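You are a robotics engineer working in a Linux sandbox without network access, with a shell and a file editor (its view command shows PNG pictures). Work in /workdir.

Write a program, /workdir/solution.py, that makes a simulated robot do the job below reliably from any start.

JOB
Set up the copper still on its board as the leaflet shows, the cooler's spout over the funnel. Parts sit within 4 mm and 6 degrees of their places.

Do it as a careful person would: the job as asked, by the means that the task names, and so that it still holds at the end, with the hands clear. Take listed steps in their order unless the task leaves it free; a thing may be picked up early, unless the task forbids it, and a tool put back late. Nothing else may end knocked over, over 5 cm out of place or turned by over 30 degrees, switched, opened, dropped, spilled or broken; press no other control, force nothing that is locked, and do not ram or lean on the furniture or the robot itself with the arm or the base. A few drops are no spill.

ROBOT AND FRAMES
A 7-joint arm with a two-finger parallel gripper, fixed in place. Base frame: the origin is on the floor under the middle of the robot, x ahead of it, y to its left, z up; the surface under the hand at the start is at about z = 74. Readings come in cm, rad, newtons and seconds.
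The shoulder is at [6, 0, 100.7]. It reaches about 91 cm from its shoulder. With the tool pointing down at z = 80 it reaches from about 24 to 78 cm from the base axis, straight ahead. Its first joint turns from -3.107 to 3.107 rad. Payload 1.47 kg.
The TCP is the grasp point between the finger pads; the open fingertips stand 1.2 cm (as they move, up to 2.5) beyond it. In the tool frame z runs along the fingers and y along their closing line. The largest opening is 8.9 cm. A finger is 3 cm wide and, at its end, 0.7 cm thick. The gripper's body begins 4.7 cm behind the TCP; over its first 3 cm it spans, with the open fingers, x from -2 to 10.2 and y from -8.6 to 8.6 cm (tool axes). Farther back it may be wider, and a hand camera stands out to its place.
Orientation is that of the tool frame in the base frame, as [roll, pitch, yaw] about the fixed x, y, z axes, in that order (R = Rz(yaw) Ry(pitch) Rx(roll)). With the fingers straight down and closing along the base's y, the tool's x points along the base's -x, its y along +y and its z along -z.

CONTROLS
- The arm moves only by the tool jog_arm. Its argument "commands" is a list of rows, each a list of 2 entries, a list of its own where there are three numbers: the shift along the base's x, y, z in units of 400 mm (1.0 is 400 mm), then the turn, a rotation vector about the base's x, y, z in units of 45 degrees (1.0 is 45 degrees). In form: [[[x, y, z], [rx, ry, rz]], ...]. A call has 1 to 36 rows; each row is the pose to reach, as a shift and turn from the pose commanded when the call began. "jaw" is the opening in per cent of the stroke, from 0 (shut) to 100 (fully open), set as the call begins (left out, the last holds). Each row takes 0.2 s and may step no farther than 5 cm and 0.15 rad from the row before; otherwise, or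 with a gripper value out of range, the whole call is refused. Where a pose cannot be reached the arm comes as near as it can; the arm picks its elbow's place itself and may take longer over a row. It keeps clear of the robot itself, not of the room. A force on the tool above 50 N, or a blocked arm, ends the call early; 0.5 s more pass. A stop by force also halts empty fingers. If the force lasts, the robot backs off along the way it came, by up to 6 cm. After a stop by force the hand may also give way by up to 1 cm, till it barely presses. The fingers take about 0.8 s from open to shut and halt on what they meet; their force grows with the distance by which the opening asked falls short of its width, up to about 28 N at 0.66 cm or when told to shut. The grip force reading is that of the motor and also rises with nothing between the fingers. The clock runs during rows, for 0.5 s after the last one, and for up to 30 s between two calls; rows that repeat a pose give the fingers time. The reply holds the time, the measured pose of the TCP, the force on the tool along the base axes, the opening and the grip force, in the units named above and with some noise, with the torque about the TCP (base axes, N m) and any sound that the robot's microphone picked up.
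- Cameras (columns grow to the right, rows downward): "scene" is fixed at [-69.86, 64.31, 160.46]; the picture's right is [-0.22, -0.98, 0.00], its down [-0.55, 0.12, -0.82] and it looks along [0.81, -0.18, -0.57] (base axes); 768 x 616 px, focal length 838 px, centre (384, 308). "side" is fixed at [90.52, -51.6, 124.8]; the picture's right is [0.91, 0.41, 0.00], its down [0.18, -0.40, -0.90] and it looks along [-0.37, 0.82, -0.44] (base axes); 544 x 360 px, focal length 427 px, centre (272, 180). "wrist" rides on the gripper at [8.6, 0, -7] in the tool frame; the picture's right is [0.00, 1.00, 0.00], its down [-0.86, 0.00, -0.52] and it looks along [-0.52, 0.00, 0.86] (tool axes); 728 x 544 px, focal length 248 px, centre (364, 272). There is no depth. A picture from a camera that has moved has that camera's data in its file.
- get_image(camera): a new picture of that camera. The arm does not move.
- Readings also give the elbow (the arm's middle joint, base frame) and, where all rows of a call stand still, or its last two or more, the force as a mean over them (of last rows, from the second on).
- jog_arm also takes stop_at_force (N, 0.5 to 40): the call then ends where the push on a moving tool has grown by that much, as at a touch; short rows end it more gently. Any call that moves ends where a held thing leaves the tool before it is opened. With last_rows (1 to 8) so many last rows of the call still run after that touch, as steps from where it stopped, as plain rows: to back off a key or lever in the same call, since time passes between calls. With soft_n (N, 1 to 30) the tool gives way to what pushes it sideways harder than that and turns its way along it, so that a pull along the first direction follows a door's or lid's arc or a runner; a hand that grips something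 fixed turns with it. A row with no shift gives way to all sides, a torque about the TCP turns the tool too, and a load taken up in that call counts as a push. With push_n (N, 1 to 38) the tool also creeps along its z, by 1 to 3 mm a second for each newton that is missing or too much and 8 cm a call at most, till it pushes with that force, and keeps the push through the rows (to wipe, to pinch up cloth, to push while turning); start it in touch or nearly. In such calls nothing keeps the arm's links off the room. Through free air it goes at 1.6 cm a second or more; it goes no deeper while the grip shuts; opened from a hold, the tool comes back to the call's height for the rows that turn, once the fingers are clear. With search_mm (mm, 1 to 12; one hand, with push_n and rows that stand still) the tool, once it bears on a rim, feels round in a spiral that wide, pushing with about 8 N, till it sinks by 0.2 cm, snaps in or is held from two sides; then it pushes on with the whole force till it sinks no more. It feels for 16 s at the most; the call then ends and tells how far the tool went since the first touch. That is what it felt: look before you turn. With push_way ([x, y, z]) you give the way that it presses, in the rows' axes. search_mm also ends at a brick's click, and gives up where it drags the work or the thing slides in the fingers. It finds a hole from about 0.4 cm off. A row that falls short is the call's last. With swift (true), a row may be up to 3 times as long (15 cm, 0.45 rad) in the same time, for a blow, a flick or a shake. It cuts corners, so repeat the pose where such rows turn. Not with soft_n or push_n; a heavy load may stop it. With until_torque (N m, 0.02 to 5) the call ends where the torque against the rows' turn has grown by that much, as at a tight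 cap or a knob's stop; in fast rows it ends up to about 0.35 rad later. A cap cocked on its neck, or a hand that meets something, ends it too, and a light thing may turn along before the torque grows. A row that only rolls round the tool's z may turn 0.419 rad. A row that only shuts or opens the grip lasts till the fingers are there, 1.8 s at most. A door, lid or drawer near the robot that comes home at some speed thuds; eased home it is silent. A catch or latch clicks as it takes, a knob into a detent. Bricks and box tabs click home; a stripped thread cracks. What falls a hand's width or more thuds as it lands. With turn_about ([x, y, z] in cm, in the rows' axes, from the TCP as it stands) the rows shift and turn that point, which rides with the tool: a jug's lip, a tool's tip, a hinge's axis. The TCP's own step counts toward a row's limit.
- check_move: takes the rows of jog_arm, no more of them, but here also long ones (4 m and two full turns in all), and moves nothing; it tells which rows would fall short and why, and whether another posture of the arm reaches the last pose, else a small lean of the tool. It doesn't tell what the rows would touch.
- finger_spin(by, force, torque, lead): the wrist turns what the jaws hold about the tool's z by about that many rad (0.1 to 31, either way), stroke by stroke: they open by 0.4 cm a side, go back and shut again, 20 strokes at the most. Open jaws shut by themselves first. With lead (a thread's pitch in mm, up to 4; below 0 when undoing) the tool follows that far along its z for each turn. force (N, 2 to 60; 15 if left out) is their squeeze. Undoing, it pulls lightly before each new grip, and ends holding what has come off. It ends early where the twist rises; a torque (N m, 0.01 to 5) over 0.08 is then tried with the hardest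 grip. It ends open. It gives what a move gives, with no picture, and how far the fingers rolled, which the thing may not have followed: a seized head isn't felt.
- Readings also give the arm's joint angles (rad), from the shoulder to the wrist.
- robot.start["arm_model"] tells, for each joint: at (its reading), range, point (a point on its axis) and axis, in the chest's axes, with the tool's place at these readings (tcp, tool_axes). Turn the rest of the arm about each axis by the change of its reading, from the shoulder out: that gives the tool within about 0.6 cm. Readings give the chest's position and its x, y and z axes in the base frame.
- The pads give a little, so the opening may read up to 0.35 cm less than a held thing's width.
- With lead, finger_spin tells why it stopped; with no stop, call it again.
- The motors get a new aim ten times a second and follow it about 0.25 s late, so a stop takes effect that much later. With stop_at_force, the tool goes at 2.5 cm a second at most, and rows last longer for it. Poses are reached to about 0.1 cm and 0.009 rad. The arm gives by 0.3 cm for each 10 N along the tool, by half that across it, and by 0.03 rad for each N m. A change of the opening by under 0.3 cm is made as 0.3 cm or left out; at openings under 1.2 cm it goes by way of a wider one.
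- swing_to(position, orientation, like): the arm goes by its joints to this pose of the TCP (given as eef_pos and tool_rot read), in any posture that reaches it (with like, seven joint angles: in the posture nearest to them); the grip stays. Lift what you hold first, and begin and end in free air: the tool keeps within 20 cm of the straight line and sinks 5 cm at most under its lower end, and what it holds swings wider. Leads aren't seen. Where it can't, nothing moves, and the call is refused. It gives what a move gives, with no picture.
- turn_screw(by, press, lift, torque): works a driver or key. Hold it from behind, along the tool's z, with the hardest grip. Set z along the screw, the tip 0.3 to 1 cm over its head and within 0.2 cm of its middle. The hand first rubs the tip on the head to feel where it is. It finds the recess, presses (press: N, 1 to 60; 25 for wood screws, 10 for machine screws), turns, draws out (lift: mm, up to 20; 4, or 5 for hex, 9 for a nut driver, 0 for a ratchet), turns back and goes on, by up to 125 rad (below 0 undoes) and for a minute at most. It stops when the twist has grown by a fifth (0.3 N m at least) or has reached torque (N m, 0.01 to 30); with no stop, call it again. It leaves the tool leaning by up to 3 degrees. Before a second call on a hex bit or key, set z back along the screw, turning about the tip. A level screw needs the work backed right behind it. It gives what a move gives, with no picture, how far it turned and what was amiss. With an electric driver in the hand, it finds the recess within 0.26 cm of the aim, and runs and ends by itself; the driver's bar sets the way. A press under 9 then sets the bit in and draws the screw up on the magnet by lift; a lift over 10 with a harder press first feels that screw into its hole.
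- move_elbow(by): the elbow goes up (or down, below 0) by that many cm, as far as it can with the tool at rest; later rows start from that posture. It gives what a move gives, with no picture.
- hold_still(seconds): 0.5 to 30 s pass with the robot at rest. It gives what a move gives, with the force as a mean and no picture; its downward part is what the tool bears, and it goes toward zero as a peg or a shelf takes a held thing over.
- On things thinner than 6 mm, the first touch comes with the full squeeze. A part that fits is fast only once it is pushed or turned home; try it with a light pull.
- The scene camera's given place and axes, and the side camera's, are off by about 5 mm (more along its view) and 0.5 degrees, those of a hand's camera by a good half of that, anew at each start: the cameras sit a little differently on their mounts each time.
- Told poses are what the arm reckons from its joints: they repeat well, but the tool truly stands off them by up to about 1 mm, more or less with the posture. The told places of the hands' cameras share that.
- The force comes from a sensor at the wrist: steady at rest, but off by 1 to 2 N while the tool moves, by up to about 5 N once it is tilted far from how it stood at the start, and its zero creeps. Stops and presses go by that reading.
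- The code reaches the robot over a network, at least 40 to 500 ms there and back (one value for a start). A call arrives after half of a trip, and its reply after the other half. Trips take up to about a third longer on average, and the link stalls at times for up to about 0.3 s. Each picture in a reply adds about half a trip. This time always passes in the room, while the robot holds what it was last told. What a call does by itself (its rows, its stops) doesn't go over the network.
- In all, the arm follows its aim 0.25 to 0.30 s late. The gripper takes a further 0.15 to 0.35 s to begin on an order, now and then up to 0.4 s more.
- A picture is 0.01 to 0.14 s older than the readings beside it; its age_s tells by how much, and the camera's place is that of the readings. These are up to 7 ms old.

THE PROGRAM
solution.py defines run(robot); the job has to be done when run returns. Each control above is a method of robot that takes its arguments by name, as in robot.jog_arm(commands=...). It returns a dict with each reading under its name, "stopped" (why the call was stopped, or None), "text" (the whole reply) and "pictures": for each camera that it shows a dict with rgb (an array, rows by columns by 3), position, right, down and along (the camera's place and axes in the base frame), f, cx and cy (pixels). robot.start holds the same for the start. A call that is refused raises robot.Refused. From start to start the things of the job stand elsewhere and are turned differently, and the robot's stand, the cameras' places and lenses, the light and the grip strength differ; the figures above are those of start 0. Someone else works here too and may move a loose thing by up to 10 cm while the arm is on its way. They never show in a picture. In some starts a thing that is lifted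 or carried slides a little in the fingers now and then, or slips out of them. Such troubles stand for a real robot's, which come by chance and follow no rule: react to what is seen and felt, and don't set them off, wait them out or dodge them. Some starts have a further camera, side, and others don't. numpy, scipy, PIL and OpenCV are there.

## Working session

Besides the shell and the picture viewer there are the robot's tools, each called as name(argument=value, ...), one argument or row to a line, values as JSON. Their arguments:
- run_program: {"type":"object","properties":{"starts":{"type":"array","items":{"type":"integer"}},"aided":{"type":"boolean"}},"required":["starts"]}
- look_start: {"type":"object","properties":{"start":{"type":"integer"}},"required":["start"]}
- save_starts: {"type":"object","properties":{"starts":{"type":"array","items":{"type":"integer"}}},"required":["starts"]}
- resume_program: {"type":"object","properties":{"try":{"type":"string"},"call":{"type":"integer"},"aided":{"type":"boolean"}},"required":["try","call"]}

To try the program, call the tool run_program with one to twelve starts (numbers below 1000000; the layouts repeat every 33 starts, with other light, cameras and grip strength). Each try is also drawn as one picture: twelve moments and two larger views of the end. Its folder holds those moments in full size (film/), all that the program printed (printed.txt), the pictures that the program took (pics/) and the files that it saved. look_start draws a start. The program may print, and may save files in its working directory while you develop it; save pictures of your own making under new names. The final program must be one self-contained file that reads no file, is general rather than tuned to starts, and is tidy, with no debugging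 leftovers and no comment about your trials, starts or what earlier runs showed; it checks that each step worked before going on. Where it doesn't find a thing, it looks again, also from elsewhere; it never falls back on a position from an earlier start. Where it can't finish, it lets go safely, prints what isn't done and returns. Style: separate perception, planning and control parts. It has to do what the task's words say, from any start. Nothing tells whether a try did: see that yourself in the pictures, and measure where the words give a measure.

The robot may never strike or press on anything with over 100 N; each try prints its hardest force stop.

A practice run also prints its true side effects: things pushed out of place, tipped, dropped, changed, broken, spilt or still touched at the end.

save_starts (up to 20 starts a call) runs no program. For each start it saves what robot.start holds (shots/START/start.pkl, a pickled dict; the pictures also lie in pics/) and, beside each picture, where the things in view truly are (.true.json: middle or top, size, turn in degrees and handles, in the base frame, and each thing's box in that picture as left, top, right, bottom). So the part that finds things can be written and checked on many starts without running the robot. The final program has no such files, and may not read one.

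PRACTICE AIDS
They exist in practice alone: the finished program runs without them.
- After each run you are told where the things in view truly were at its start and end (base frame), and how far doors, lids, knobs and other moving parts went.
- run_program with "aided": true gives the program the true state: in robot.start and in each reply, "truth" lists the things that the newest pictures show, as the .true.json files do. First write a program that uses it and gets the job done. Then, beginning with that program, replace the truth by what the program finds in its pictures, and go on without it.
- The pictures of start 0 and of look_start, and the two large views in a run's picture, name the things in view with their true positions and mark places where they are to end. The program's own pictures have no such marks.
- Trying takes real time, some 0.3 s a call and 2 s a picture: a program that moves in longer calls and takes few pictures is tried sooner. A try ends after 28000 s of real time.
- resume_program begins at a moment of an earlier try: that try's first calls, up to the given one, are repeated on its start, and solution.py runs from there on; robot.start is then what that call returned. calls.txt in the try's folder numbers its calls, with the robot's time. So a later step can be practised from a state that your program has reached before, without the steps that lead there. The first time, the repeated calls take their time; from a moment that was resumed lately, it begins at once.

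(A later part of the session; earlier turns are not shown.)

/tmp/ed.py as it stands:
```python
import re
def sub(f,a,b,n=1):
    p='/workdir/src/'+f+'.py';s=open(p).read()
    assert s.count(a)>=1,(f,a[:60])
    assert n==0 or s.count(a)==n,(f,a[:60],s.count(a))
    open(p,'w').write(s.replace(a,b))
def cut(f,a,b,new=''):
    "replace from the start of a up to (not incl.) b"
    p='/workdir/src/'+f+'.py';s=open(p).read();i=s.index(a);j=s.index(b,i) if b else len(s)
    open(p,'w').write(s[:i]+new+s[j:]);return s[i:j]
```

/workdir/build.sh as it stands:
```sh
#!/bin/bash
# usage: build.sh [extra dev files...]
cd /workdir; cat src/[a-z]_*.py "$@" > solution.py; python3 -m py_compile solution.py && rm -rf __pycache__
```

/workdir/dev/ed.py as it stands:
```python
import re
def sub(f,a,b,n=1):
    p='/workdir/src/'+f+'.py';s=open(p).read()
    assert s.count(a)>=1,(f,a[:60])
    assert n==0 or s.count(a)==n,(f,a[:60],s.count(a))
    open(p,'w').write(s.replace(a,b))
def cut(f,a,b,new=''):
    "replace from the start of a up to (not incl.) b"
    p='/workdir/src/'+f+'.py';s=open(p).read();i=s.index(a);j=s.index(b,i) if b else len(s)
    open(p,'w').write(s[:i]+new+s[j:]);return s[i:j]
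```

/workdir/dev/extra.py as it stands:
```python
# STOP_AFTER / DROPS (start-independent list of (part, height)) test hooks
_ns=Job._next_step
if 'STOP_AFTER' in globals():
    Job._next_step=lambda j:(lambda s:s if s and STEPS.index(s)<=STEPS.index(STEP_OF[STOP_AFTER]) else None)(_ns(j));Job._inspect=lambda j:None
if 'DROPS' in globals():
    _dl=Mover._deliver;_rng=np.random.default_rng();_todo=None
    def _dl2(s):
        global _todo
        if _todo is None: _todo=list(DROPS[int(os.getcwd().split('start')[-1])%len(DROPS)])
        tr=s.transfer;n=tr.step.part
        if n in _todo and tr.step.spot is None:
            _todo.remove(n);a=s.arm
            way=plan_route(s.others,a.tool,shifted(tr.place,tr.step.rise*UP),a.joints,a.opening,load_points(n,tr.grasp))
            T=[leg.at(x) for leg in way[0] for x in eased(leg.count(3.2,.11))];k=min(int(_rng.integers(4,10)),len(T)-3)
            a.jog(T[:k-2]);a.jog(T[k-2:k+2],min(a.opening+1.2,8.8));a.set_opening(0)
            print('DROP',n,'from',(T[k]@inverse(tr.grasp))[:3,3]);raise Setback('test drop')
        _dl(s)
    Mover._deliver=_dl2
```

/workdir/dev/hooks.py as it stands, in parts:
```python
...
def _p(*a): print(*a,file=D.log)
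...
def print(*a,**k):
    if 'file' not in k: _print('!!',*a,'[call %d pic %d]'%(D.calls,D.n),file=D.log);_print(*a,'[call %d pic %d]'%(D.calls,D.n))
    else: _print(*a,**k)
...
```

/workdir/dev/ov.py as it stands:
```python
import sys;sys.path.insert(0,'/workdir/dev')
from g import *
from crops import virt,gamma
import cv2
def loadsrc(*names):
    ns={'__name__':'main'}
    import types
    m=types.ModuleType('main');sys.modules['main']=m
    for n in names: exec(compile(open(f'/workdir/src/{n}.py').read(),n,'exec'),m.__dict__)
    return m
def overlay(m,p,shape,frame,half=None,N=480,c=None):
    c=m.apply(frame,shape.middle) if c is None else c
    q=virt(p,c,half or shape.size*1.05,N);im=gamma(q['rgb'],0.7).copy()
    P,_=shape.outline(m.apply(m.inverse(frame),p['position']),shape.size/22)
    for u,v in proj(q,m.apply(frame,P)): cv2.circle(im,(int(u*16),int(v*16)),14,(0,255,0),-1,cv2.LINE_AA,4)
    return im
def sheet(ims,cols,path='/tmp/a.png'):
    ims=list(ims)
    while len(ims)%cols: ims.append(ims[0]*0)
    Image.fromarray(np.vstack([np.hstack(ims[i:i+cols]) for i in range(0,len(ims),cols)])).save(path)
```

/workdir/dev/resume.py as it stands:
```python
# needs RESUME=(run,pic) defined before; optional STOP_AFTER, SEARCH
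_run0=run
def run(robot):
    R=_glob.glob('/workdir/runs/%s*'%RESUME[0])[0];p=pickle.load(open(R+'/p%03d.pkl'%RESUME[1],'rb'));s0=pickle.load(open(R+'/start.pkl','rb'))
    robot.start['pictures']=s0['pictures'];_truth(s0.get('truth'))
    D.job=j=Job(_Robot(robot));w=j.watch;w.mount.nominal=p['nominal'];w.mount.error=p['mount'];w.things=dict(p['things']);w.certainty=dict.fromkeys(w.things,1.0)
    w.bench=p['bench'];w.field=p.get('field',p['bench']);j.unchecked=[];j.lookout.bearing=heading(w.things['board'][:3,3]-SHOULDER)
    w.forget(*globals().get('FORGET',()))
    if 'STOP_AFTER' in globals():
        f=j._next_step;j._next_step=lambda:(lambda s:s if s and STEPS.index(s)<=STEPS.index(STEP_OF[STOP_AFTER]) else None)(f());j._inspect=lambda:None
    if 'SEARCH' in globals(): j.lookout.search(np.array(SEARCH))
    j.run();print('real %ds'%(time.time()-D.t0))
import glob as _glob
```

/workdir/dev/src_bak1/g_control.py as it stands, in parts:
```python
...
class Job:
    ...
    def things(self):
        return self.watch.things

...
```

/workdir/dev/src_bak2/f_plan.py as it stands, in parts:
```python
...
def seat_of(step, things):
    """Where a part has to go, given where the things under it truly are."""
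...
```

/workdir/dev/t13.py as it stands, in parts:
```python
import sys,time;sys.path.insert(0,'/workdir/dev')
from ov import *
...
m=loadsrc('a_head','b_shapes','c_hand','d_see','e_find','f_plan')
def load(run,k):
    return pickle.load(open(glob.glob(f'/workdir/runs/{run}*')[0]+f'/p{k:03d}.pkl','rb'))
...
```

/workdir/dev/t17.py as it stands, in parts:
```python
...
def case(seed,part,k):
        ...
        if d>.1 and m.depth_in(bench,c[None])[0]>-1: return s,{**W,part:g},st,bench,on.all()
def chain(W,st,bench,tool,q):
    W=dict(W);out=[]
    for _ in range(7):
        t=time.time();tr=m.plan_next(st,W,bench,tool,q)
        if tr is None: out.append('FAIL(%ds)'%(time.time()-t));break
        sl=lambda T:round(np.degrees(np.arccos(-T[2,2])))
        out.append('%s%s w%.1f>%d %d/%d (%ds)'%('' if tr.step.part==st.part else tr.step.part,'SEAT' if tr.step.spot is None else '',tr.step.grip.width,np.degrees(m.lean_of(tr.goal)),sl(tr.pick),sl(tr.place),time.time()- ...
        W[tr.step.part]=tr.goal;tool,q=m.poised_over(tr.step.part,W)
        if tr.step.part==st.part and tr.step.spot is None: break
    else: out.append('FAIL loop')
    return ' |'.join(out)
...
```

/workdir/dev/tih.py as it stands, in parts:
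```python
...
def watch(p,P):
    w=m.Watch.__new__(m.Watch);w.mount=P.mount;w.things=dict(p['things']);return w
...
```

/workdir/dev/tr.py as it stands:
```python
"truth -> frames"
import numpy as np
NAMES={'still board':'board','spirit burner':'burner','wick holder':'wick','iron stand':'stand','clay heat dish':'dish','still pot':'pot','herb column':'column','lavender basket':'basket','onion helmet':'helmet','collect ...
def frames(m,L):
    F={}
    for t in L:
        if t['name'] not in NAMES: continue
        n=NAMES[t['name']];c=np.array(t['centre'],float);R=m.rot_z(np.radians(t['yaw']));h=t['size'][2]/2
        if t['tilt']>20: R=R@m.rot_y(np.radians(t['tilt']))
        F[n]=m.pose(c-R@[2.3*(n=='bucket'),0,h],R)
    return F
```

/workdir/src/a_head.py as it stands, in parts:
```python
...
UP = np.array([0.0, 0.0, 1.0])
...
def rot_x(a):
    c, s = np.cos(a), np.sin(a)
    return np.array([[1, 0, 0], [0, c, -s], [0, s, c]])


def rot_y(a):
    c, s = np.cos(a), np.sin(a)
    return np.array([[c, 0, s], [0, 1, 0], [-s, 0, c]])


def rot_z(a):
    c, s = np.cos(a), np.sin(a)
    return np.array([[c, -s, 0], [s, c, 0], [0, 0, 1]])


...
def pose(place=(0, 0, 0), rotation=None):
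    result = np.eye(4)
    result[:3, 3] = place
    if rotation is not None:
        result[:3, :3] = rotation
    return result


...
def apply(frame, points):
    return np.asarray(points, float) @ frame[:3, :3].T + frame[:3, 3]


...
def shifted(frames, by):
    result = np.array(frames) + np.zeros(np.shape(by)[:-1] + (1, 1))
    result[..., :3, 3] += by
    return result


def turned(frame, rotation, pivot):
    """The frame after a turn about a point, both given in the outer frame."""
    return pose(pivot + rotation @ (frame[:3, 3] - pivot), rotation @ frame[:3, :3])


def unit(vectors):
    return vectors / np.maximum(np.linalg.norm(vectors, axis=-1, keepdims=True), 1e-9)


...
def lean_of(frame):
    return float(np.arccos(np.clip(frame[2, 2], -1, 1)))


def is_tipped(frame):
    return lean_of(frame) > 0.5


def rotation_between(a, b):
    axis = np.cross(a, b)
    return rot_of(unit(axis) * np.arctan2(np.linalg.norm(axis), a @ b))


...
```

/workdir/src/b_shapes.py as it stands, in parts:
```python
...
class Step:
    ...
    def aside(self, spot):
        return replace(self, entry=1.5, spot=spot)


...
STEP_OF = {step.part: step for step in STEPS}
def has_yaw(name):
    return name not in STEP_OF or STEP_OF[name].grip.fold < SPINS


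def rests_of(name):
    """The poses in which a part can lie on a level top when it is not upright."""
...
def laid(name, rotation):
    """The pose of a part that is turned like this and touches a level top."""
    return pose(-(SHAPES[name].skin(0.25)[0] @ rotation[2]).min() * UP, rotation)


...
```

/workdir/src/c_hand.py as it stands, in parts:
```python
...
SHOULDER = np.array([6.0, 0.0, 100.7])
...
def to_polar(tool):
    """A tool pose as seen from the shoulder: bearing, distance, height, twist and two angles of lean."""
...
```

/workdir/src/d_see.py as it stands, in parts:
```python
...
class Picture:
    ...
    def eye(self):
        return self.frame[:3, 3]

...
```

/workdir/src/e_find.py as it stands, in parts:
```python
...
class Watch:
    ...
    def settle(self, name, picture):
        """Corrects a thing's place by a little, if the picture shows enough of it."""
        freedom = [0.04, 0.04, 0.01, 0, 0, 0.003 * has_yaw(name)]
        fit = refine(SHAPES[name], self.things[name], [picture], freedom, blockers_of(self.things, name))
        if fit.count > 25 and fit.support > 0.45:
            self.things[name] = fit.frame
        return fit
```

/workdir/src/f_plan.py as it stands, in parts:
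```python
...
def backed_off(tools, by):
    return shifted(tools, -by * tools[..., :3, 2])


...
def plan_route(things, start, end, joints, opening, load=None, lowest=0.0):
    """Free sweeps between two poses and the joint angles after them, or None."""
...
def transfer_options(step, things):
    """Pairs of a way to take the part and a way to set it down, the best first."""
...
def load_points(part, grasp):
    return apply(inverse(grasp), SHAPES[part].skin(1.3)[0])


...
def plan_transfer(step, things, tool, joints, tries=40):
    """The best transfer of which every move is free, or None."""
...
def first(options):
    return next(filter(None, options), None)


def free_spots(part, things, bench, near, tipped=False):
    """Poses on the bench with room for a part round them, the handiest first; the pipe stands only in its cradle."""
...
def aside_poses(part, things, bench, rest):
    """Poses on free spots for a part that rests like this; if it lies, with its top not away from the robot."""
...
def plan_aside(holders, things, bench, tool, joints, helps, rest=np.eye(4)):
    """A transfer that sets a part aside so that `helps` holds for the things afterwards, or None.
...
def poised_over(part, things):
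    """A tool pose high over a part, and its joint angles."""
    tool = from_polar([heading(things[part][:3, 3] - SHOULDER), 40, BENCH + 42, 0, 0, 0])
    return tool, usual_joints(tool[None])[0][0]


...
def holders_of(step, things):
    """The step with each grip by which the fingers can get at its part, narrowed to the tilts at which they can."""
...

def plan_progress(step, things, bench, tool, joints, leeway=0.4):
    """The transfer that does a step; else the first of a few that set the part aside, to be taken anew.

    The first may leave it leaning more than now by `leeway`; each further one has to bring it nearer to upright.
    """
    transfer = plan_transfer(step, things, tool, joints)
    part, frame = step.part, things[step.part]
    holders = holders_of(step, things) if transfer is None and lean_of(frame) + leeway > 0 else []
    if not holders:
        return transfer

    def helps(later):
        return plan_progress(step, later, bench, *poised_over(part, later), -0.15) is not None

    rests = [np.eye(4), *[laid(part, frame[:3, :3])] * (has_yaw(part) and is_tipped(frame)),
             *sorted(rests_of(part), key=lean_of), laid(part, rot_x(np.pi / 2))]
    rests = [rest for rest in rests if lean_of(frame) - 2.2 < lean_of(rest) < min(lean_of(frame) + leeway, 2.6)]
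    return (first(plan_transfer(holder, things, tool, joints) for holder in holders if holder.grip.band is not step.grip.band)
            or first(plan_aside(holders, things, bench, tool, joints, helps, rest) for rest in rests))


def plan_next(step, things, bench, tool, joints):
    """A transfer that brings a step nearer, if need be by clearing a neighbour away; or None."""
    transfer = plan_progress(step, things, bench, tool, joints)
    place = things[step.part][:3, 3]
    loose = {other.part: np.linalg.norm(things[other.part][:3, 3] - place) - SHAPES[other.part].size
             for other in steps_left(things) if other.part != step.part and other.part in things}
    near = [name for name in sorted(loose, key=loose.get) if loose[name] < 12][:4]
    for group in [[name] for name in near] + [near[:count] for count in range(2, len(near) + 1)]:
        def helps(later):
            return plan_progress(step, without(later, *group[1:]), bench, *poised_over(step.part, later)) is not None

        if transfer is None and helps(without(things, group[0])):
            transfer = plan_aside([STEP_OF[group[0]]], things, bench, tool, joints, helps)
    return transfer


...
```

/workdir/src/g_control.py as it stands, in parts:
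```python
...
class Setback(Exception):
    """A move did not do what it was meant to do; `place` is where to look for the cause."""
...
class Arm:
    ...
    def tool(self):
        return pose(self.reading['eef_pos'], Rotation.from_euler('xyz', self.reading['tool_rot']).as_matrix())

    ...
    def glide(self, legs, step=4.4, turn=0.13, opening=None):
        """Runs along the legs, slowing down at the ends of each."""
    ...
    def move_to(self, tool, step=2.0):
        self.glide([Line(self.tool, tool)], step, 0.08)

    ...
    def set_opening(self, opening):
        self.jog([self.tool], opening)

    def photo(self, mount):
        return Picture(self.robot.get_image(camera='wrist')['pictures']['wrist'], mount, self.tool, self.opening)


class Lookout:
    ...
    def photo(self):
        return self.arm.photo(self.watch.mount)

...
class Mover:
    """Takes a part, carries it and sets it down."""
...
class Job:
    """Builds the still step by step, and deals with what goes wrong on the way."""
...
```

```bash
cd /workdir/dev; pkill -f t17.py; sed -i 's/\bfirst(/first_of(/g' ../src/f_plan.py; cat > /tmp/e3.py <<'EOF'
import sys;sys.path.insert(0,'/workdir/dev')
from ed import sub,cut
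cut('f_plan','def plan_progress(','def plan_next(','''def ways_to_rest(step, things):
    """The rests in which a part may be set aside, the most upright first.

    A pipe that lies on the side which has to face the robot is also leant over, to sink onto its other side.
    """
    part, frame = step.part, things[step.part]
    rests = [np.eye(4), *[laid(part, frame[:3, :3])] * (has_yaw(part) and is_tipped(frame))]
    if part != 'pipe':
        return rests + sorted(rests_of(part), key=lean_of) + [laid(part, rot_x(np.pi / 2))]
    seat = seat_of(step, things)
    if is_tipped(frame) and frame[2, 1] * seat[:3, 1] @ (seat[:3, 3] - SHOULDER) > 0:
        rests.insert(1, laid(part, rot_x(-np.sign(frame[2, 1]) * 0.6) @ rot_y(-0.29)))
    return rests


def plan_progress(step, things, bench, tool, joints, leeway=0.4):
    """The transfer that does a step; else the first of a few that set the part aside, to be taken anew.

    The first may leave it leaning more than now by `leeway`; each further one has to bring it nearer to upright.
    """
    transfer, lean = plan_transfer(step, things, tool, joints), lean_of(things[step.part])
    holders = holders_of(step, things) if transfer is None and lean + leeway > 0 else []
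    if not holders:
        return transfer

    def helps(later):
        toppling = step.part == 'pipe' and 0.5 < lean_of(later['pipe']) < 1.0
        return toppling or plan_progress(step, later, bench, *poised_over(step.part, later), -0.15) is not None

    rests = [rest for rest in ways_to_rest(step, things) if lean - 2.2 < lean_of(rest) < min(lean + leeway, 2.6)]
    return (first_of(plan_transfer(holder, things, tool, joints) for holder in holders if holder.grip.band is not step.grip.band)
            or first_of(plan_aside(holders, things, bench, tool, joints, helps, rest) for rest in rests))


''')
sub('dev/../../dev/t17' if 0 else 'f_plan','def first_of(options):','def first_of(options):')
s=open('/workdir/dev/t17.py').read()
s=s.replace("W[tr.step.part]=tr.goal;","W[tr.step.part]=settle(tr);").replace("def chain(","""def settle(tr):
    g=tr.goal
    if tr.step.part=='pipe' and .5<m.lean_of(g)<1:
        ax=m.unit(np.cross(g[:3,1]*np.sign(g[2,1]),m.UP));R=m.rotation_between(g[:3,1]*np.sign(g[2,1]),m.UP);g=m.turned(g,R,m.apply(g,[9.75,0,0]));g[2,3]=75.15
    return g
def chain(""")
open('/workdir/dev/t17.py','w').write(s)
EOF
python3 /tmp/e3.py; cat > t18.py <<'EOF'
from t17 import *
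for a in sys.argv[1:]:
    run,k,part=a.split(':');p=load(run,int(k));W=p['things'];print(a,W[part][:3,3],chain(W,m.STEP_OF[part],p['bench'],*m.poised_over(part,W)),flush=True)
EOF
grep -n "pic\|_sight pipe" ../runs/023_start177/log.txt | tail -32 | head -14 | cut -c1-120; OMP_NUM_THREADS=1 python3 -c "
from t13 import *
P=m.rot_y(-0.29);print(np.array([[-9.75,0,5.8],[9.75,0,0]])@P.T)"
(OMP_NUM_THREADS=1 timeout 550 python3 t17.py 1 8 pipe > /tmp/l1.txt 2>&1 &); OMP_NUM_THREADS=1 python3 t18.py 023_start168:35:helmet; 
```

```text
432: [pic 99 call 346 1829s]
434:  _sight pipe sc 0.90 sup 0.68 n 477  err [-0.1  -0.    0.05] lean 96.0/96 dyaw 0.2 at [ 97.07 -12.99  75.75] 4s
438:!! Setback: the pipe cannot be reached. [call 350 pic 100]
439: [pic 100 call 352 1853s]
440: [pic 101 call 354 1856s]
441: [pic 102 call 356 1860s]
443:  _sight pipe sc 0.91 sup 0.68 n 478  err [-0.09  0.02  0.09] lean 98.2/96 dyaw 0.2 at [ 97.06 -12.95  76.  ] 4s
445: [pic 103 call 359 1875s]
446: [pic 104 call 361 1878s]
449: [pic 105 call 365 1885s]
451:  _sight pipe sc 0.88 sup 0.66 n 491  err [-0.1   0.06  0.1 ] lean 92.6/96 dyaw 0.1 at [ 97.09 -12.95  75.46] 4s
455:!! Setback: the pipe cannot be reached. [call 369 pic 106]
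456: [pic 106 call 371 1908s]
457: [pic 107 call 373 1911s]
[[-11.     0.     2.77]
 [  9.34   0.     2.79]]
023_start168:35:helmet [57.36 20.19 79.15]  w7.2>68 31/37 (12s) |SEAT w2.3>0 16/52 (2s)
```

```bash
cd /workdir/dev; sed -n 430,438p ../runs/023_start177/log.txt | cut -c1-150;  OMP_NUM_THREADS=1 python3 - <<'EOF'
from t17 import *
for k in range(96,108):
    p=load('023_start177',k)
    if 'pipe' in p['things'] and m.is_tipped(p['things']['pipe']): break
W=p['things'];print(k,m.apply(W['pipe'],[[-9.75,0,8],[0,0,10],[9.75,0,3]])-m.SHOULDER,chain(W,m.STEP_OF['pipe'],p['bench'],*m.poised_over('pipe',W)))
EOF
cat /tmp/l1.txt
```

```text
  call 343 swing_to {} -> [78.76  5.74 99.32] F [-0.1  0.9 -0.6] open 0.0 20.5  q [ 0.32  0.59 -0.22  1.37 -0.36  0.75  0.9 ]
  call 344 swing_to {} -> [78.74  5.7  99.33] F [ 0.   0.9 -1.4] open 0.0 20.0  q [ 0.16  0.58  0.    1.36 -0.53  0.79  0.98]
 [pic 99 call 346 1829s]
  at_seat pipe sc 0.00 sup 0.00 n 0 moved [0. 0. 0.] 0.0deg err [-32.74  47.02  26.24] lean 0.0/96 dyaw 110.0
  _sight pipe sc 0.90 sup 0.68 n 477  err [-0.1  -0.    0.05] lean 96.0/96 dyaw 0.2 at [ 97.07 -12.99  75.75] 4s
  call 347 swing_to {} -> [ 76.89 -17.4   99.21] F [-0.3  0.9 -0.9] open 0.0 19.7  q [-0.59  0.6   0.37  1.38  0.26  0.72 -0.85]
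  call 348 swing_to {} -> [ 76.92 -17.42  99.24] F [-0.1  1.  -0.4] open 0.0 20.3  q [-0.42  0.58  0.13  1.37  0.44  0.75 -0.95]
  call 350 swing_to {} -> [ 46.77 -10.01 119.96] F [ 0.6  1.3 -0.4] open 0.0 19.7  q [-0.26 -0.37  0.01  1.84  0.    1.38  0.  ]
!! Setback: the pipe cannot be reached. [call 350 pic 100]
97 [[ 96.45  -1.49 -25.42]
 [ 86.78  -3.84 -25.58]
 [ 80.95 -14.33 -25.65]] FAIL(5s)
1 pipe:0 L31 lean92 r69: SEAT w1.2>0 54/38 (10s)
```

```bash
cd /workdir/dev; sed -n 268,280p ../runs/021_start157/log.txt | cut -c1-150; sed -n 260,270p ../runs/023_start195/log.txt | cut -c1-150; cat /tmp/l1.txt
```

```text
  in_hand coil sc 0.67 sup 0.67 n 171 moved [ 0.05  0.   -0.  ] 0.2deg err [ 0.   -0.09  0.01] lean 0.3/1
  settle bucket sc 0.80 sup 0.80 n 213 moved [ 0.01 -0.03  0.  ] 0.1deg err [-0.03 -0.1  -0.02] lean 0.0/0 dyaw -0.4
  call 189 jog_arm {'stop_at_force': 3.0} -> [30.25 56.49 97.21] F [ 0.  -0.1  0.7] open 2.24 21.1 stopped in row 31: the force on the tool changed by
  touch short 0.04 [-0.02  0.09  0.04]
  call 190 jog_arm {'jaw': 52.9} -> [30.25 56.49 97.21] F [ 0.2 -0.3  0.7] open 4.69 0.0  q [ 0.98  0.52  0.26  1.33 -0.13  1.3   0.16]
 [pic 59 call 192 814s]
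  at_seat coil sc 0.62 sup 0.62 n 105 moved [-0.01 -0.01  0.  ] 0.0deg err [ 0.04  0.01 -0.02] lean 0.0/0
  PLACED coil misfit 0.21 [0.03 0.07 0.  ] TRUE [ 0.    0.08 -0.  ] 0
== pipe call 192 816s tilt 18 [ 0.67 76.61 84.8   0.87 -0.26 -0.18] [  1.33  57.84 106.06   1.81  -0.26  -0.18] q3 0.3
  call 193 jog_arm {'jaw': 40.5} -> [64.03 46.7  91.42] F [ 0.5 -0.1  0.9] open 3.6 0.1  q [ 0.55  0.83  0.24  1.1  -0.26  0.93 -0.73]
 [pic 60 call 194 821s]
  follow pipe sc 0.92 sup 0.83 n 222 moved [0.03 0.   0.  ] 0.0deg err [ 0.03 -0.04 -0.04] lean 0.0/0 dyaw 0.1
  call 195 jog_arm {'stop_at_force': 4.0} -> [65.95 47.74 84.83] F [ 0.4 -0.2  0.9] open 3.6 0.1 
  call 185 swing_to {} -> [ 51.85  30.83 102.08] F [ 0.8 -0.2 -0.1] open 4.72 0.1  q [ 0.46 -0.13  0.15  2.4   0.15  0.09 -0.14]
 [pic 51 call 187 830s]
 [pic 52 call 189 834s]
  call 190 swing_to {} -> [ 58.54  35.47 108.89] F [-0.1  0.4 -0.5] open 4.72 0.1  q [ 0.39  0.72  0.15  0.72  0.26  1.72 -1.54]
 [pic 53 call 192 841s]
  at_seat coil sc 0.50 sup 0.48 n 442 moved [-0.02 -0.06  0.  ] 0.0deg err [ 0.03 -0.03 -0.02] lean 0.0/0
  PLACED coil misfit 0.26 [-0.21 -0.08  0.  ] TRUE [-0.26 -0.09 -0.  ] 0
== pipe call 192 845s tilt 30 [-0.12 78.43 85.01  0.91  0.   -0.52] [  0.45  64.65 106.28  -1.15  -0.    -0.52] q3 -0.3
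  call 193 jog_arm {'jaw': 40.5} -> [ 81.31 -12.21  91.08] F [ 0.4  0.1 -0.3] open 3.6 0.0  q [-0.24  1.   -0.09  0.82  0.6   1.13 -1.28]
 [pic 54 call 194 852s]
  follow pipe sc 0.88 sup 0.71 n 214 moved [-0.02  0.02  0.  ] 0.1deg err [ 0.05 -0.08 -0.04] lean 0.0/0 dyaw 0.0
1 pipe:0 L31 lean92 r69: SEAT w1.2>0 54/38 (10s)
```

```bash
cd /workdir; cat > dev/cfg.py <<'EOF'
RESUME=('021_start157',60);DROPS=[('pipe',)]
EOF
./build.sh dev/hooks.py dev/cfg.py dev/extra.py dev/resume.py
```

```text
(no output)
```

resume_program(
  try="021_start157",
  call=192,
  aided=true,
)

```text
start 157: the program ran to its end; ended at 794 s after 69 calls; force stops 0; side effects: none; picture: runs/024_start157/film.png
truly, at the start (base frame, cm): still board middle [23.2, 56.3, 75.1], turned 1.0 degrees; spirit burner middle [-8.2, 58.5, 76.1], turned -68.0 degrees; wick holder middle [-1.4, 58.7, 75.7], turned 147.0 degrees; iron stand middle [-1.0, 71.8, 77.9], turned -89.0 degrees; clay heat dish middle [-22.0, 62.4, 75.0], turned 82.0 degrees; still pot middle [3.9, 36.3, 78.2], turned -17.0 degrees; herb column middle [20.9, 42.5, 76.9], turned 13.0 degrees; lavender basket middle [17.4, 69.2, 77.0], turned 152.0 degrees; onion helmet middle [43.6, 35.1, 77.7], turned -123.0 degrees; collecting flask middle [33.0, 34.3, 76.8], turned 37.0 degrees; enamel funnel middle [32.4, 41.7, 75.9], turned 89.0 degrees; cooler pedestal middle [52.1, 66.1, 78.6], turned -175.0 degrees; cooler bucket middle [53.9, 49.2, 78.3], turned 0.0 degrees; cooling coil middle [55.8, 36.0, 79.8], turned 73.0 degrees; swan neck pipe middle [66.0, 47.3, 80.1], turned -90.0 degrees; dial thermometer middle [24.7, 35.4, 75.7], turned -93.0 degrees
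truly, at the end (base frame, cm): still board middle [23.2, 56.3, 75.1], turned 1.0 degrees; spirit burner middle [10.7, 56.1, 77.7], turned -81.0 degrees; wick holder middle [10.7, 56.1, 80.1], turned 104.0 degrees; iron stand middle [10.7, 56.0, 79.5], turned -89.0 degrees; clay heat dish middle [10.7, 56.0, 83.8], turned 85.0 degrees; still pot middle [10.7, 56.1, 88.0], turned -10.0 degrees; herb column middle [10.7, 56.0, 93.9], turned 29.0 degrees; lavender basket middle [10.7, 56.0, 95.6], turned 108.0 degrees; onion helmet middle [10.7, 56.1, 99.3], turned -76.0 degrees; collecting flask middle [38.9, 56.8, 78.4], turned 53.0 degrees; enamel funnel middle [38.9, 56.8, 81.6], turned 89.0 degrees; cooler pedestal middle [30.3, 56.5, 80.2], turned -173.0 degrees; cooler bucket middle [32.6, 56.6, 88.5], turned 2.0 degrees; cooling coil middle [30.2, 56.5, 91.1], turned 105.0 degrees; swan neck pipe middle [74.7, 42.2, 75.1], turned -110.0 degrees; dial thermometer middle [24.7, 35.4, 75.7], turned -93.0 degrees
DROP pipe from [57.73 40.63 89.44] [call 8 pic 1]
Setback: test drop. [call 8 pic 1]
Setback: the pipe cannot be reached. [call 24 pic 7]
Setback: the pipe cannot be reached. [call 39 pic 13]
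Setback: the pipe cannot be reached. [call 54 pic 19]
Stopped: the pipe cannot be put in its place. [call 69 pic 25]
Not done: pipe, thermometer. [call 69 pic 25]
real 1379s [call 69 pic 25]
```

```bash
cd /workdir/dev; cat /tmp/l1.txt; grep -n "_sight\|Setback" ../runs/024_start157/log.txt | cut -c1-150; OMP_NUM_THREADS=1 python3 show.py 024_ 1 2 3 5:pipe
```

```text
1 pipe:0 L31 lean92 r69: SEAT w1.2>0 54/38 (10s)
1 pipe:1 L14 lean92 r67: FAIL(51s)
2 pipe:0 L4 lean92 r76:  w1.2>0 23/80 (11s) |SEAT w1.2>0 54/54 (1s)
2 pipe:1 L6 lean92 r56: FAIL(50s)
3 pipe:0 L25 lean92 r70:  w1.2>0 46/77 (9s) |SEAT w1.2>0 18/18 (0s)
3 pipe:1 L3 lean92 r74: FAIL(57s)
4 pipe:0 L16 lean92 r71:  w1.2>92 2/2 (28s) | w1.2>0 23/80 (15s) |SEAT w1.2>0 15/15 (0s)
4 pipe:1 L17 lean92 r67:  w1.2>92 2/2 (19s) |SEAT w1.2>0 61/65 (7s)
5 pipe:0 L10 lean92 r68: SEAT w1.2>0 54/38 (7s)
5 pipe:1 L17 lean92 r63: SEAT w1.2>0 61/65 (10s)
6 pipe:0 L27 lean92 r64:  w1.2>92 2/2 (19s) |SEAT w1.2>0 23/80 (13s)
6 pipe:1 L6 lean92 r56: FAIL(60s)
7 pipe:0 L22 lean92 r67:  w1.2>0 46/77 (13s) |SEAT w1.2>0 18/18 (1s)
7 pipe:1 L6 lean92 r71: SEAT w1.2>0 61/65 (9s)
10:!! Setback: test drop. [call 8 pic 1]
15:  _sight pipe sc 0.83 sup 0.65 n 513  err [-0.01 -0.02  0.03] lean 95.9/96 dyaw 0.6 at [79.98 40.29 75.71] 5s
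20:  _sight pipe sc 0.87 sup 0.66 n 504  err [-0.01  0.02  0.08] lean 97.5/96 dyaw 0.5 at [79.97 40.33 75.92] 5s
23:!! Setback: the pipe cannot be reached. [call 24 pic 7]
28:  _sight pipe sc 0.89 sup 0.67 n 492  err [ 0.   -0.    0.11] lean 97.5/96 dyaw 0.7 at [79.98 40.32 75.96] 5s
34:  _sight pipe sc 0.86 sup 0.65 n 506  err [-0.01 -0.02  0.08] lean 94.2/96 dyaw 0.6 at [80.   40.29 75.6 ] 4s
36:!! Setback: the pipe cannot be reached. [call 39 pic 13]
41:  _sight pipe sc 0.87 sup 0.65 n 502  err [ 0.02 -0.08  0.13] lean 94.2/96 dyaw 0.7 at [80.04 40.25 75.64] 5s
47:  _sight pipe sc 0.89 sup 0.68 n 500  err [-0.03  0.01  0.09] lean 95.7/96 dyaw 0.6 at [79.96 40.32 75.75] 6s
49:!! Setback: the pipe cannot be reached. [call 54 pic 19]
54:  _sight pipe sc 0.88 sup 0.67 n 501  err [ 0.01 -0.09  0.12] lean 94.5/96 dyaw 0.8 at [80.03 40.24 75.66] 3s
61:  _sight pipe sc 0.88 sup 0.67 n 505  err [-0.02 -0.06  0.11] lean 95.2/96 dyaw 0.6 at [79.99 40.25 75.72] 4s
```

View /tmp/a.png

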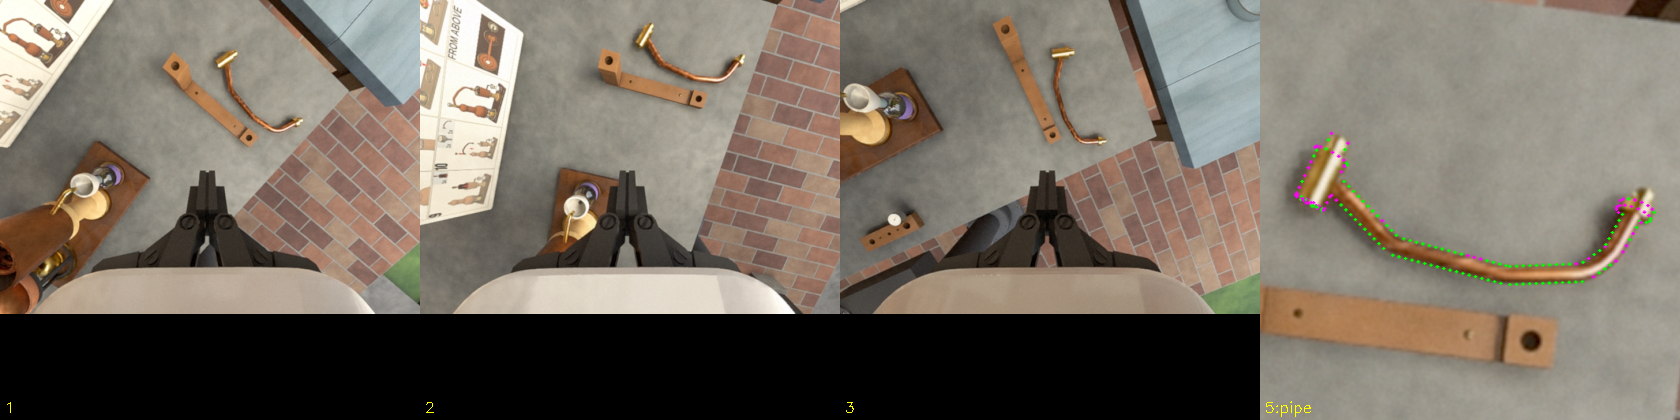

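```bash
cd /workdir/dev; cat > t19.py <<'EOF'
from t17 import *
import cProfile,pstats
if ':' in sys.argv[1]:
    run,k,part=sys.argv[1].split(':');p=load(run,int(k));W=p['things'];bench=p['bench'];st=m.STEP_OF[part]
else: s,W,st,bench,on=case(int(sys.argv[1]),sys.argv[2],int(sys.argv[3]))
part=st.part;tool,q=m.poised_over(part,W);t=time.time()
H=m.holders_of(st,W);print('%.0fs'%(time.time()-t),[(h.grip.width,np.round(np.array(h.grip.band).mean(0),1),np.degrees(h.grip.tilts).round()) for h in H])
for rest in m.ways_to_rest(st,W):
    print('rest',round(np.degrees(m.lean_of(rest))))
    for g in list(m.aside_poses(part,W,bench,rest))[:5]:
        o=[]
        for h in H:
            t=time.time();n=len(list(m.islice(m.transfer_options(h.aside(g),W),12)));t1=time.time();tr=m.plan_transfer(h.aside(g),W,tool,q,12);o.append('%d %s %.1f/%.1f'%(n,tr is not None,t1-t,time.time()-t1))
        print('  ',g[:3,3],o,flush=True)
EOF
OMP_NUM_THREADS=1 timeout 280 python3 t19.py 2 pipe 1 > /tmp/a.txt 2>&1 & OMP_NUM_THREADS=1 timeout 280 python3 t19.py 024_:5:pipe; wait; cat /tmp/a.txt
```

```text
9s [(1.2, array([ 0. , -9.8,  3.3]), array([-38., -45., -52., -60., -68., -78.])), (1.2, array([ 0. , 11.2, -2.4]), array([-38., -45., -52., -60., -68.]))]
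rest 0
   [65.9  47.36 74.39] ['0 False 1.0/1.0', '0 False 0.5/0.4']
rest 38
   [52.91 40.51 71.36] ['0 False 0.1/0.1', '0 False 0.0/0.0']
   [50.22 41.83 71.36] ['0 False 0.1/0.1', '0 False 0.0/0.0']
   [53.83 37.66 71.36] ['0 False 0.1/0.1', '0 False 0.0/0.0']
   [47.7  41.08 71.36] ['0 False 0.1/0.1', '0 False 0.0/0.0']
   [52.71 35.28 71.36] ['0 False 0.1/0.1', '0 False 0.0/0.0']
rest 96
   [54.73 42.08 75.69] ['6 True 0.4/0.3', '6 True 0.3/0.6']
   [50.36 44.23 75.69] ['9 True 0.4/0.3', '6 True 0.3/0.6']
   [56.22 37.45 75.69] ['9 True 0.4/0.3', '4 True 0.4/0.9']
   [46.26 43.   75.69] ['7 True 0.6/0.5', '1 False 0.4/0.5']
   [54.41 33.58 75.69] ['9 True 0.4/0.6', '6 True 0.5/1.0']
6s [(1.2, array([ 0. , -9.6,  2.7]), array([ -30.,  -38.,  -45.,  -52.,  -60.,  -68.,  -78.,  -90., -105., -120.])), (1.2, array([ 0. , -9.8,  3.3]), array([-38., -45., -52., -60., -68., -78., -90.])), (1.2, array([ 0. , -9.8, -1.9]), array([-52., -60., -68., -78., -90.])), (1.2, array([ 0. , 11.2, -2.4]), array([-30., -38., -45., -52., -60., -68., -78., -90.]))]
rest 0
   [ 47.2  -61.    74.45] ['0 False 0.1/0.1', '0 False 0.6/0.6', '0 False 0.3/0.2', '0 False 0.4/0.4']
rest 38
   [ 36.06 -47.24  71.36] ['0 False 0.0/0.0', '0 False 0.1/0.1', '0 False 0.0/0.0', '0 False 0.0/0.0']
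   [ 37.76 -44.78  71.36] ['0 False 0.0/0.0', '0 False 0.1/0.1', '0 False 0.0/0.0', '0 False 0.0/0.0']
   [ 33.11 -47.74  71.36] ['0 False 0.0/0.0', '0 False 0.1/0.1', '0 False 0.0/0.0', '0 False 0.0/0.0']
   [ 37.38 -42.17  71.36] ['0 False 0.0/0.0', '0 False 0.1/0.1', '0 False 0.0/0.0', '0 False 0.0/0.0']
   [ 30.91 -46.29  71.36] ['0 False 0.0/0.0', '0 False 0.1/0.1', '0 False 0.0/0.0', '0 False 0.0/0.0']
rest 92
   [ 37.37 -49.29  75.4 ] ['12 True 0.8/0.2', '7 True 0.5/0.2', '9 True 0.4/0.3', '12 True 0.8/0.8']
   [ 40.14 -45.27  75.4 ] ['12 True 1.1/0.2', '12 True 0.6/0.2', '5 True 0.5/0.2', '12 True 0.8/0.7']
   [ 32.55 -50.1   75.4 ] ['12 True 1.1/0.5', '12 True 0.5/0.2', '9 True 0.5/0.2', '11 True 0.7/0.8']
   [ 39.52 -41.01  75.4 ] ['9 True 1.1/0.3', '12 True 0.7/0.2', '9 True 0.5/0.3', '6 True 0.9/0.6']
   [ 28.96 -47.73  75.4 ] ['6 True 1.0/0.6', '12 True 0.6/0.7', '9 True 0.5/1.1', '12 True 0.9/1.1']
```

```bash
cd /workdir/dev; cat > /tmp/e4.py <<'EOF'
import sys;sys.path.insert(0,'/workdir/dev')
from ed import sub,cut
cut('f_plan','def ways_to_rest(','def plan_progress(','''def ways_to_rest(part, frame):
    """The rests in which a part that now has this pose may be set aside, the most upright first."""
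    as_it_lies = [laid(part, frame[:3, :3])] * (has_yaw(part) and is_tipped(frame))
    others = sorted(rests_of(part), key=lean_of) + [laid(part, rot_x(np.pi / 2))]
    return [np.eye(4)] + as_it_lies + others * (part != 'pipe')


''')
sub('f_plan','''        toppling = step.part == 'pipe' and 0.5 < lean_of(later['pipe']) < 1.0
        return toppling or plan_progress(''','''        return plan_progress(''')
sub('f_plan','ways_to_rest(step, things)','ways_to_rest(step.part, things[step.part])')
EOF
python3 /tmp/e4.py; sed -i 's/m.ways_to_rest(st,W)/m.ways_to_rest(part,W[part])/' t19.py
cat >> extra.py <<'EOF'
if 'QUICK' in globals():
    _pl=Job._plan
    def _pl2(j,planner,step):
        t=time.time();r=_pl(j,planner,step)
        if time.time()-t>15: _p('  planned %ds'%(time.time()-t))
        if r is None and planner is plan_next:
            j.fails=getattr(j,'fails',0)+1
            if j.fails>=QUICK or time.time()-t>60: print('NO PLAN',step.part,j.watch.things[step.part][:3,3],np.degrees(lean_of(j.watch.things[step.part])));j.lookout.photo();raise SystemExit
        return r
    Job._plan=_pl2
    _jr=Job.run
    def _jr2(j):
        try: _jr(j)
        except SystemExit: pass
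    Job.run=_jr2
if 'TOPPLE' in globals():
    _dl3=Mover._deliver;_done=[]
    def _dl4(s):
        tr=s.transfer;a=s.arm;w=s.watch
        if tr.step.part=='pipe' and not _done:
            _done.append(1);seat=seat_of(tr.step,w.things);side=-np.sign(seat[:3,1]@(seat[:3,3]-SHOULDER))*TOPPLE;rng=np.random.default_rng()
            for spot in free_spots('pipe',w.things,w.bench,a.tool[:3,3],True):
                for yaw in rng.uniform(0,7,8):
                    g=spot@pose([0,0,.5])@pose(rotation=rot_z(yaw))@laid('pipe',rot_x(side*.35)@rot_y(-.29));T=shifted(g@tr.grasp,4*UP)
                    way=plan_route(s.others,a.tool,T,a.joints,a.opening,load_points('pipe',tr.grasp)) if abs(to_polar(T)[3])<2.5 else None
                    if way:
                        a.glide(way[0],3.2,.11);a.move_to(g@tr.grasp);a.set_opening(5);a.move_to(backed_off(a.tool,7));a.set_opening(0);raise Setback('test topple')
        _dl3(s)
    Mover._deliver=_dl4
EOF
cat > cfg.py <<'EOF'
RESUME=('021_start157',60);TOPPLE=1;QUICK=2;STOP_AFTER='pipe'
EOF
cd ..; ./build.sh dev/hooks.py dev/cfg.py dev/extra.py dev/resume.py
```

```text
(no output)
```

resume_program(
  try="021_start157",
  call=192,
  aided=true,
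)

```text
start 157: the program ran to its end; ended at 1240 s after 256 calls; force stops 0; side effects: none; picture: runs/025_start157/film.png
truly, at the start (base frame, cm): still board middle [23.2, 56.3, 75.1], turned 1.0 degrees; spirit burner middle [-8.2, 58.5, 76.1], turned -68.0 degrees; wick holder middle [-1.4, 58.7, 75.7], turned 147.0 degrees; iron stand middle [-1.0, 71.8, 77.9], turned -89.0 degrees; clay heat dish middle [-22.0, 62.4, 75.0], turned 82.0 degrees; still pot middle [3.9, 36.3, 78.2], turned -17.0 degrees; herb column middle [20.9, 42.5, 76.9], turned 13.0 degrees; lavender basket middle [17.4, 69.2, 77.0], turned 152.0 degrees; onion helmet middle [43.6, 35.1, 77.7], turned -123.0 degrees; collecting flask middle [33.0, 34.3, 76.8], turned 37.0 degrees; enamel funnel middle [32.4, 41.7, 75.9], turned 89.0 degrees; cooler pedestal middle [52.1, 66.1, 78.6], turned -175.0 degrees; cooler bucket middle [53.9, 49.2, 78.3], turned 0.0 degrees; cooling coil middle [55.8, 36.0, 79.8], turned 73.0 degrees; swan neck pipe middle [66.0, 47.3, 80.1], turned -90.0 degrees; dial thermometer middle [24.7, 35.4, 75.7], turned -93.0 degrees
truly, at the end (base frame, cm): still board middle [23.2, 56.3, 75.1], turned 1.0 degrees; spirit burner middle [10.7, 56.0, 77.7], turned -81.0 degrees; wick holder middle [10.7, 56.0, 80.1], turned 103.0 degrees; iron stand middle [10.7, 56.0, 79.5], turned -89.0 degrees; clay heat dish middle [10.7, 56.0, 83.8], turned 85.0 degrees; still pot middle [10.7, 56.0, 88.0], turned -10.0 degrees; herb column middle [16.8, 72.4, 76.9], turned 47.0 degrees; lavender basket middle [13.1, 61.0, 77.5], turned -142.0 degrees; onion helmet middle [0.7, 79.9, 77.1], turned -156.0 degrees; collecting flask middle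 [38.9, 56.8, 78.4], turned 53.0 degrees; enamel funnel middle [38.9, 56.8, 81.6], turned 89.0 degrees; cooler pedestal middle [30.3, 56.5, 80.2], turned -173.0 degrees; cooler bucket middle [32.6, 56.6, 88.5], turned 2.0 degrees; cooling coil middle [30.2, 56.5, 91.1], turned 105.0 degrees; swan neck pipe middle [60.3, 49.2, 75.2], turned -76.0 degrees; dial thermometer middle [24.7, 35.4, 75.7], turned -93.0 degrees
Setback: test topple. [call 10 pic 1]
aside pipe [call 31 pic 7]
Setback: there is no free way for the pipe. [call 37 pic 8]
Setback: the pipe is not where it was. [call 56 pic 14]
Setback: the pipe is not where it was. [call 71 pic 21]
aside pipe [call 85 pic 27]
Setback: the pipe is not where it was. [call 87 pic 28]
Setback: the pipe does not hang as it should. [call 116 pic 34]
jam pipe 1.28 [call 129 pic 35]
jam pipe 1.29 [call 133 pic 36]
jam pipe 1.20 [call 136 pic 36]
jam pipe 1.31 [call 139 pic 36]
jam pipe 1.28 [call 142 pic 36]
jam pipe 1.29 [call 145 pic 36]
jam pipe 1.31 [call 148 pic 36]
jam pipe 1.26 [call 151 pic 36]
jam pipe 1.28 [call 155 pic 37]
jam pipe 1.20 [call 158 pic 37]
jam pipe 1.28 [call 161 pic 37]
jam pipe 1.28 [call 164 pic 37]
jam pipe 1.30 [call 167 pic 37]
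jam pipe 1.29 [call 170 pic 37]
jam pipe 1.18 [call 173 pic 37]
Setback: the pipe did not stay where it was put. [call 184 pic 41]
aside pipe [call 196 pic 47]
misfit pipe 1.63 [call 220 pic 54]
aside pipe [call 221 pic 54]
jam pipe 1.03 [call 233 pic 56]
Stopped: the pipe cannot be put in its place. [call 256 pic 61]
Not done: pipe, thermometer. [call 256 pic 61]
real 1128s [call 256 pic 61]
```

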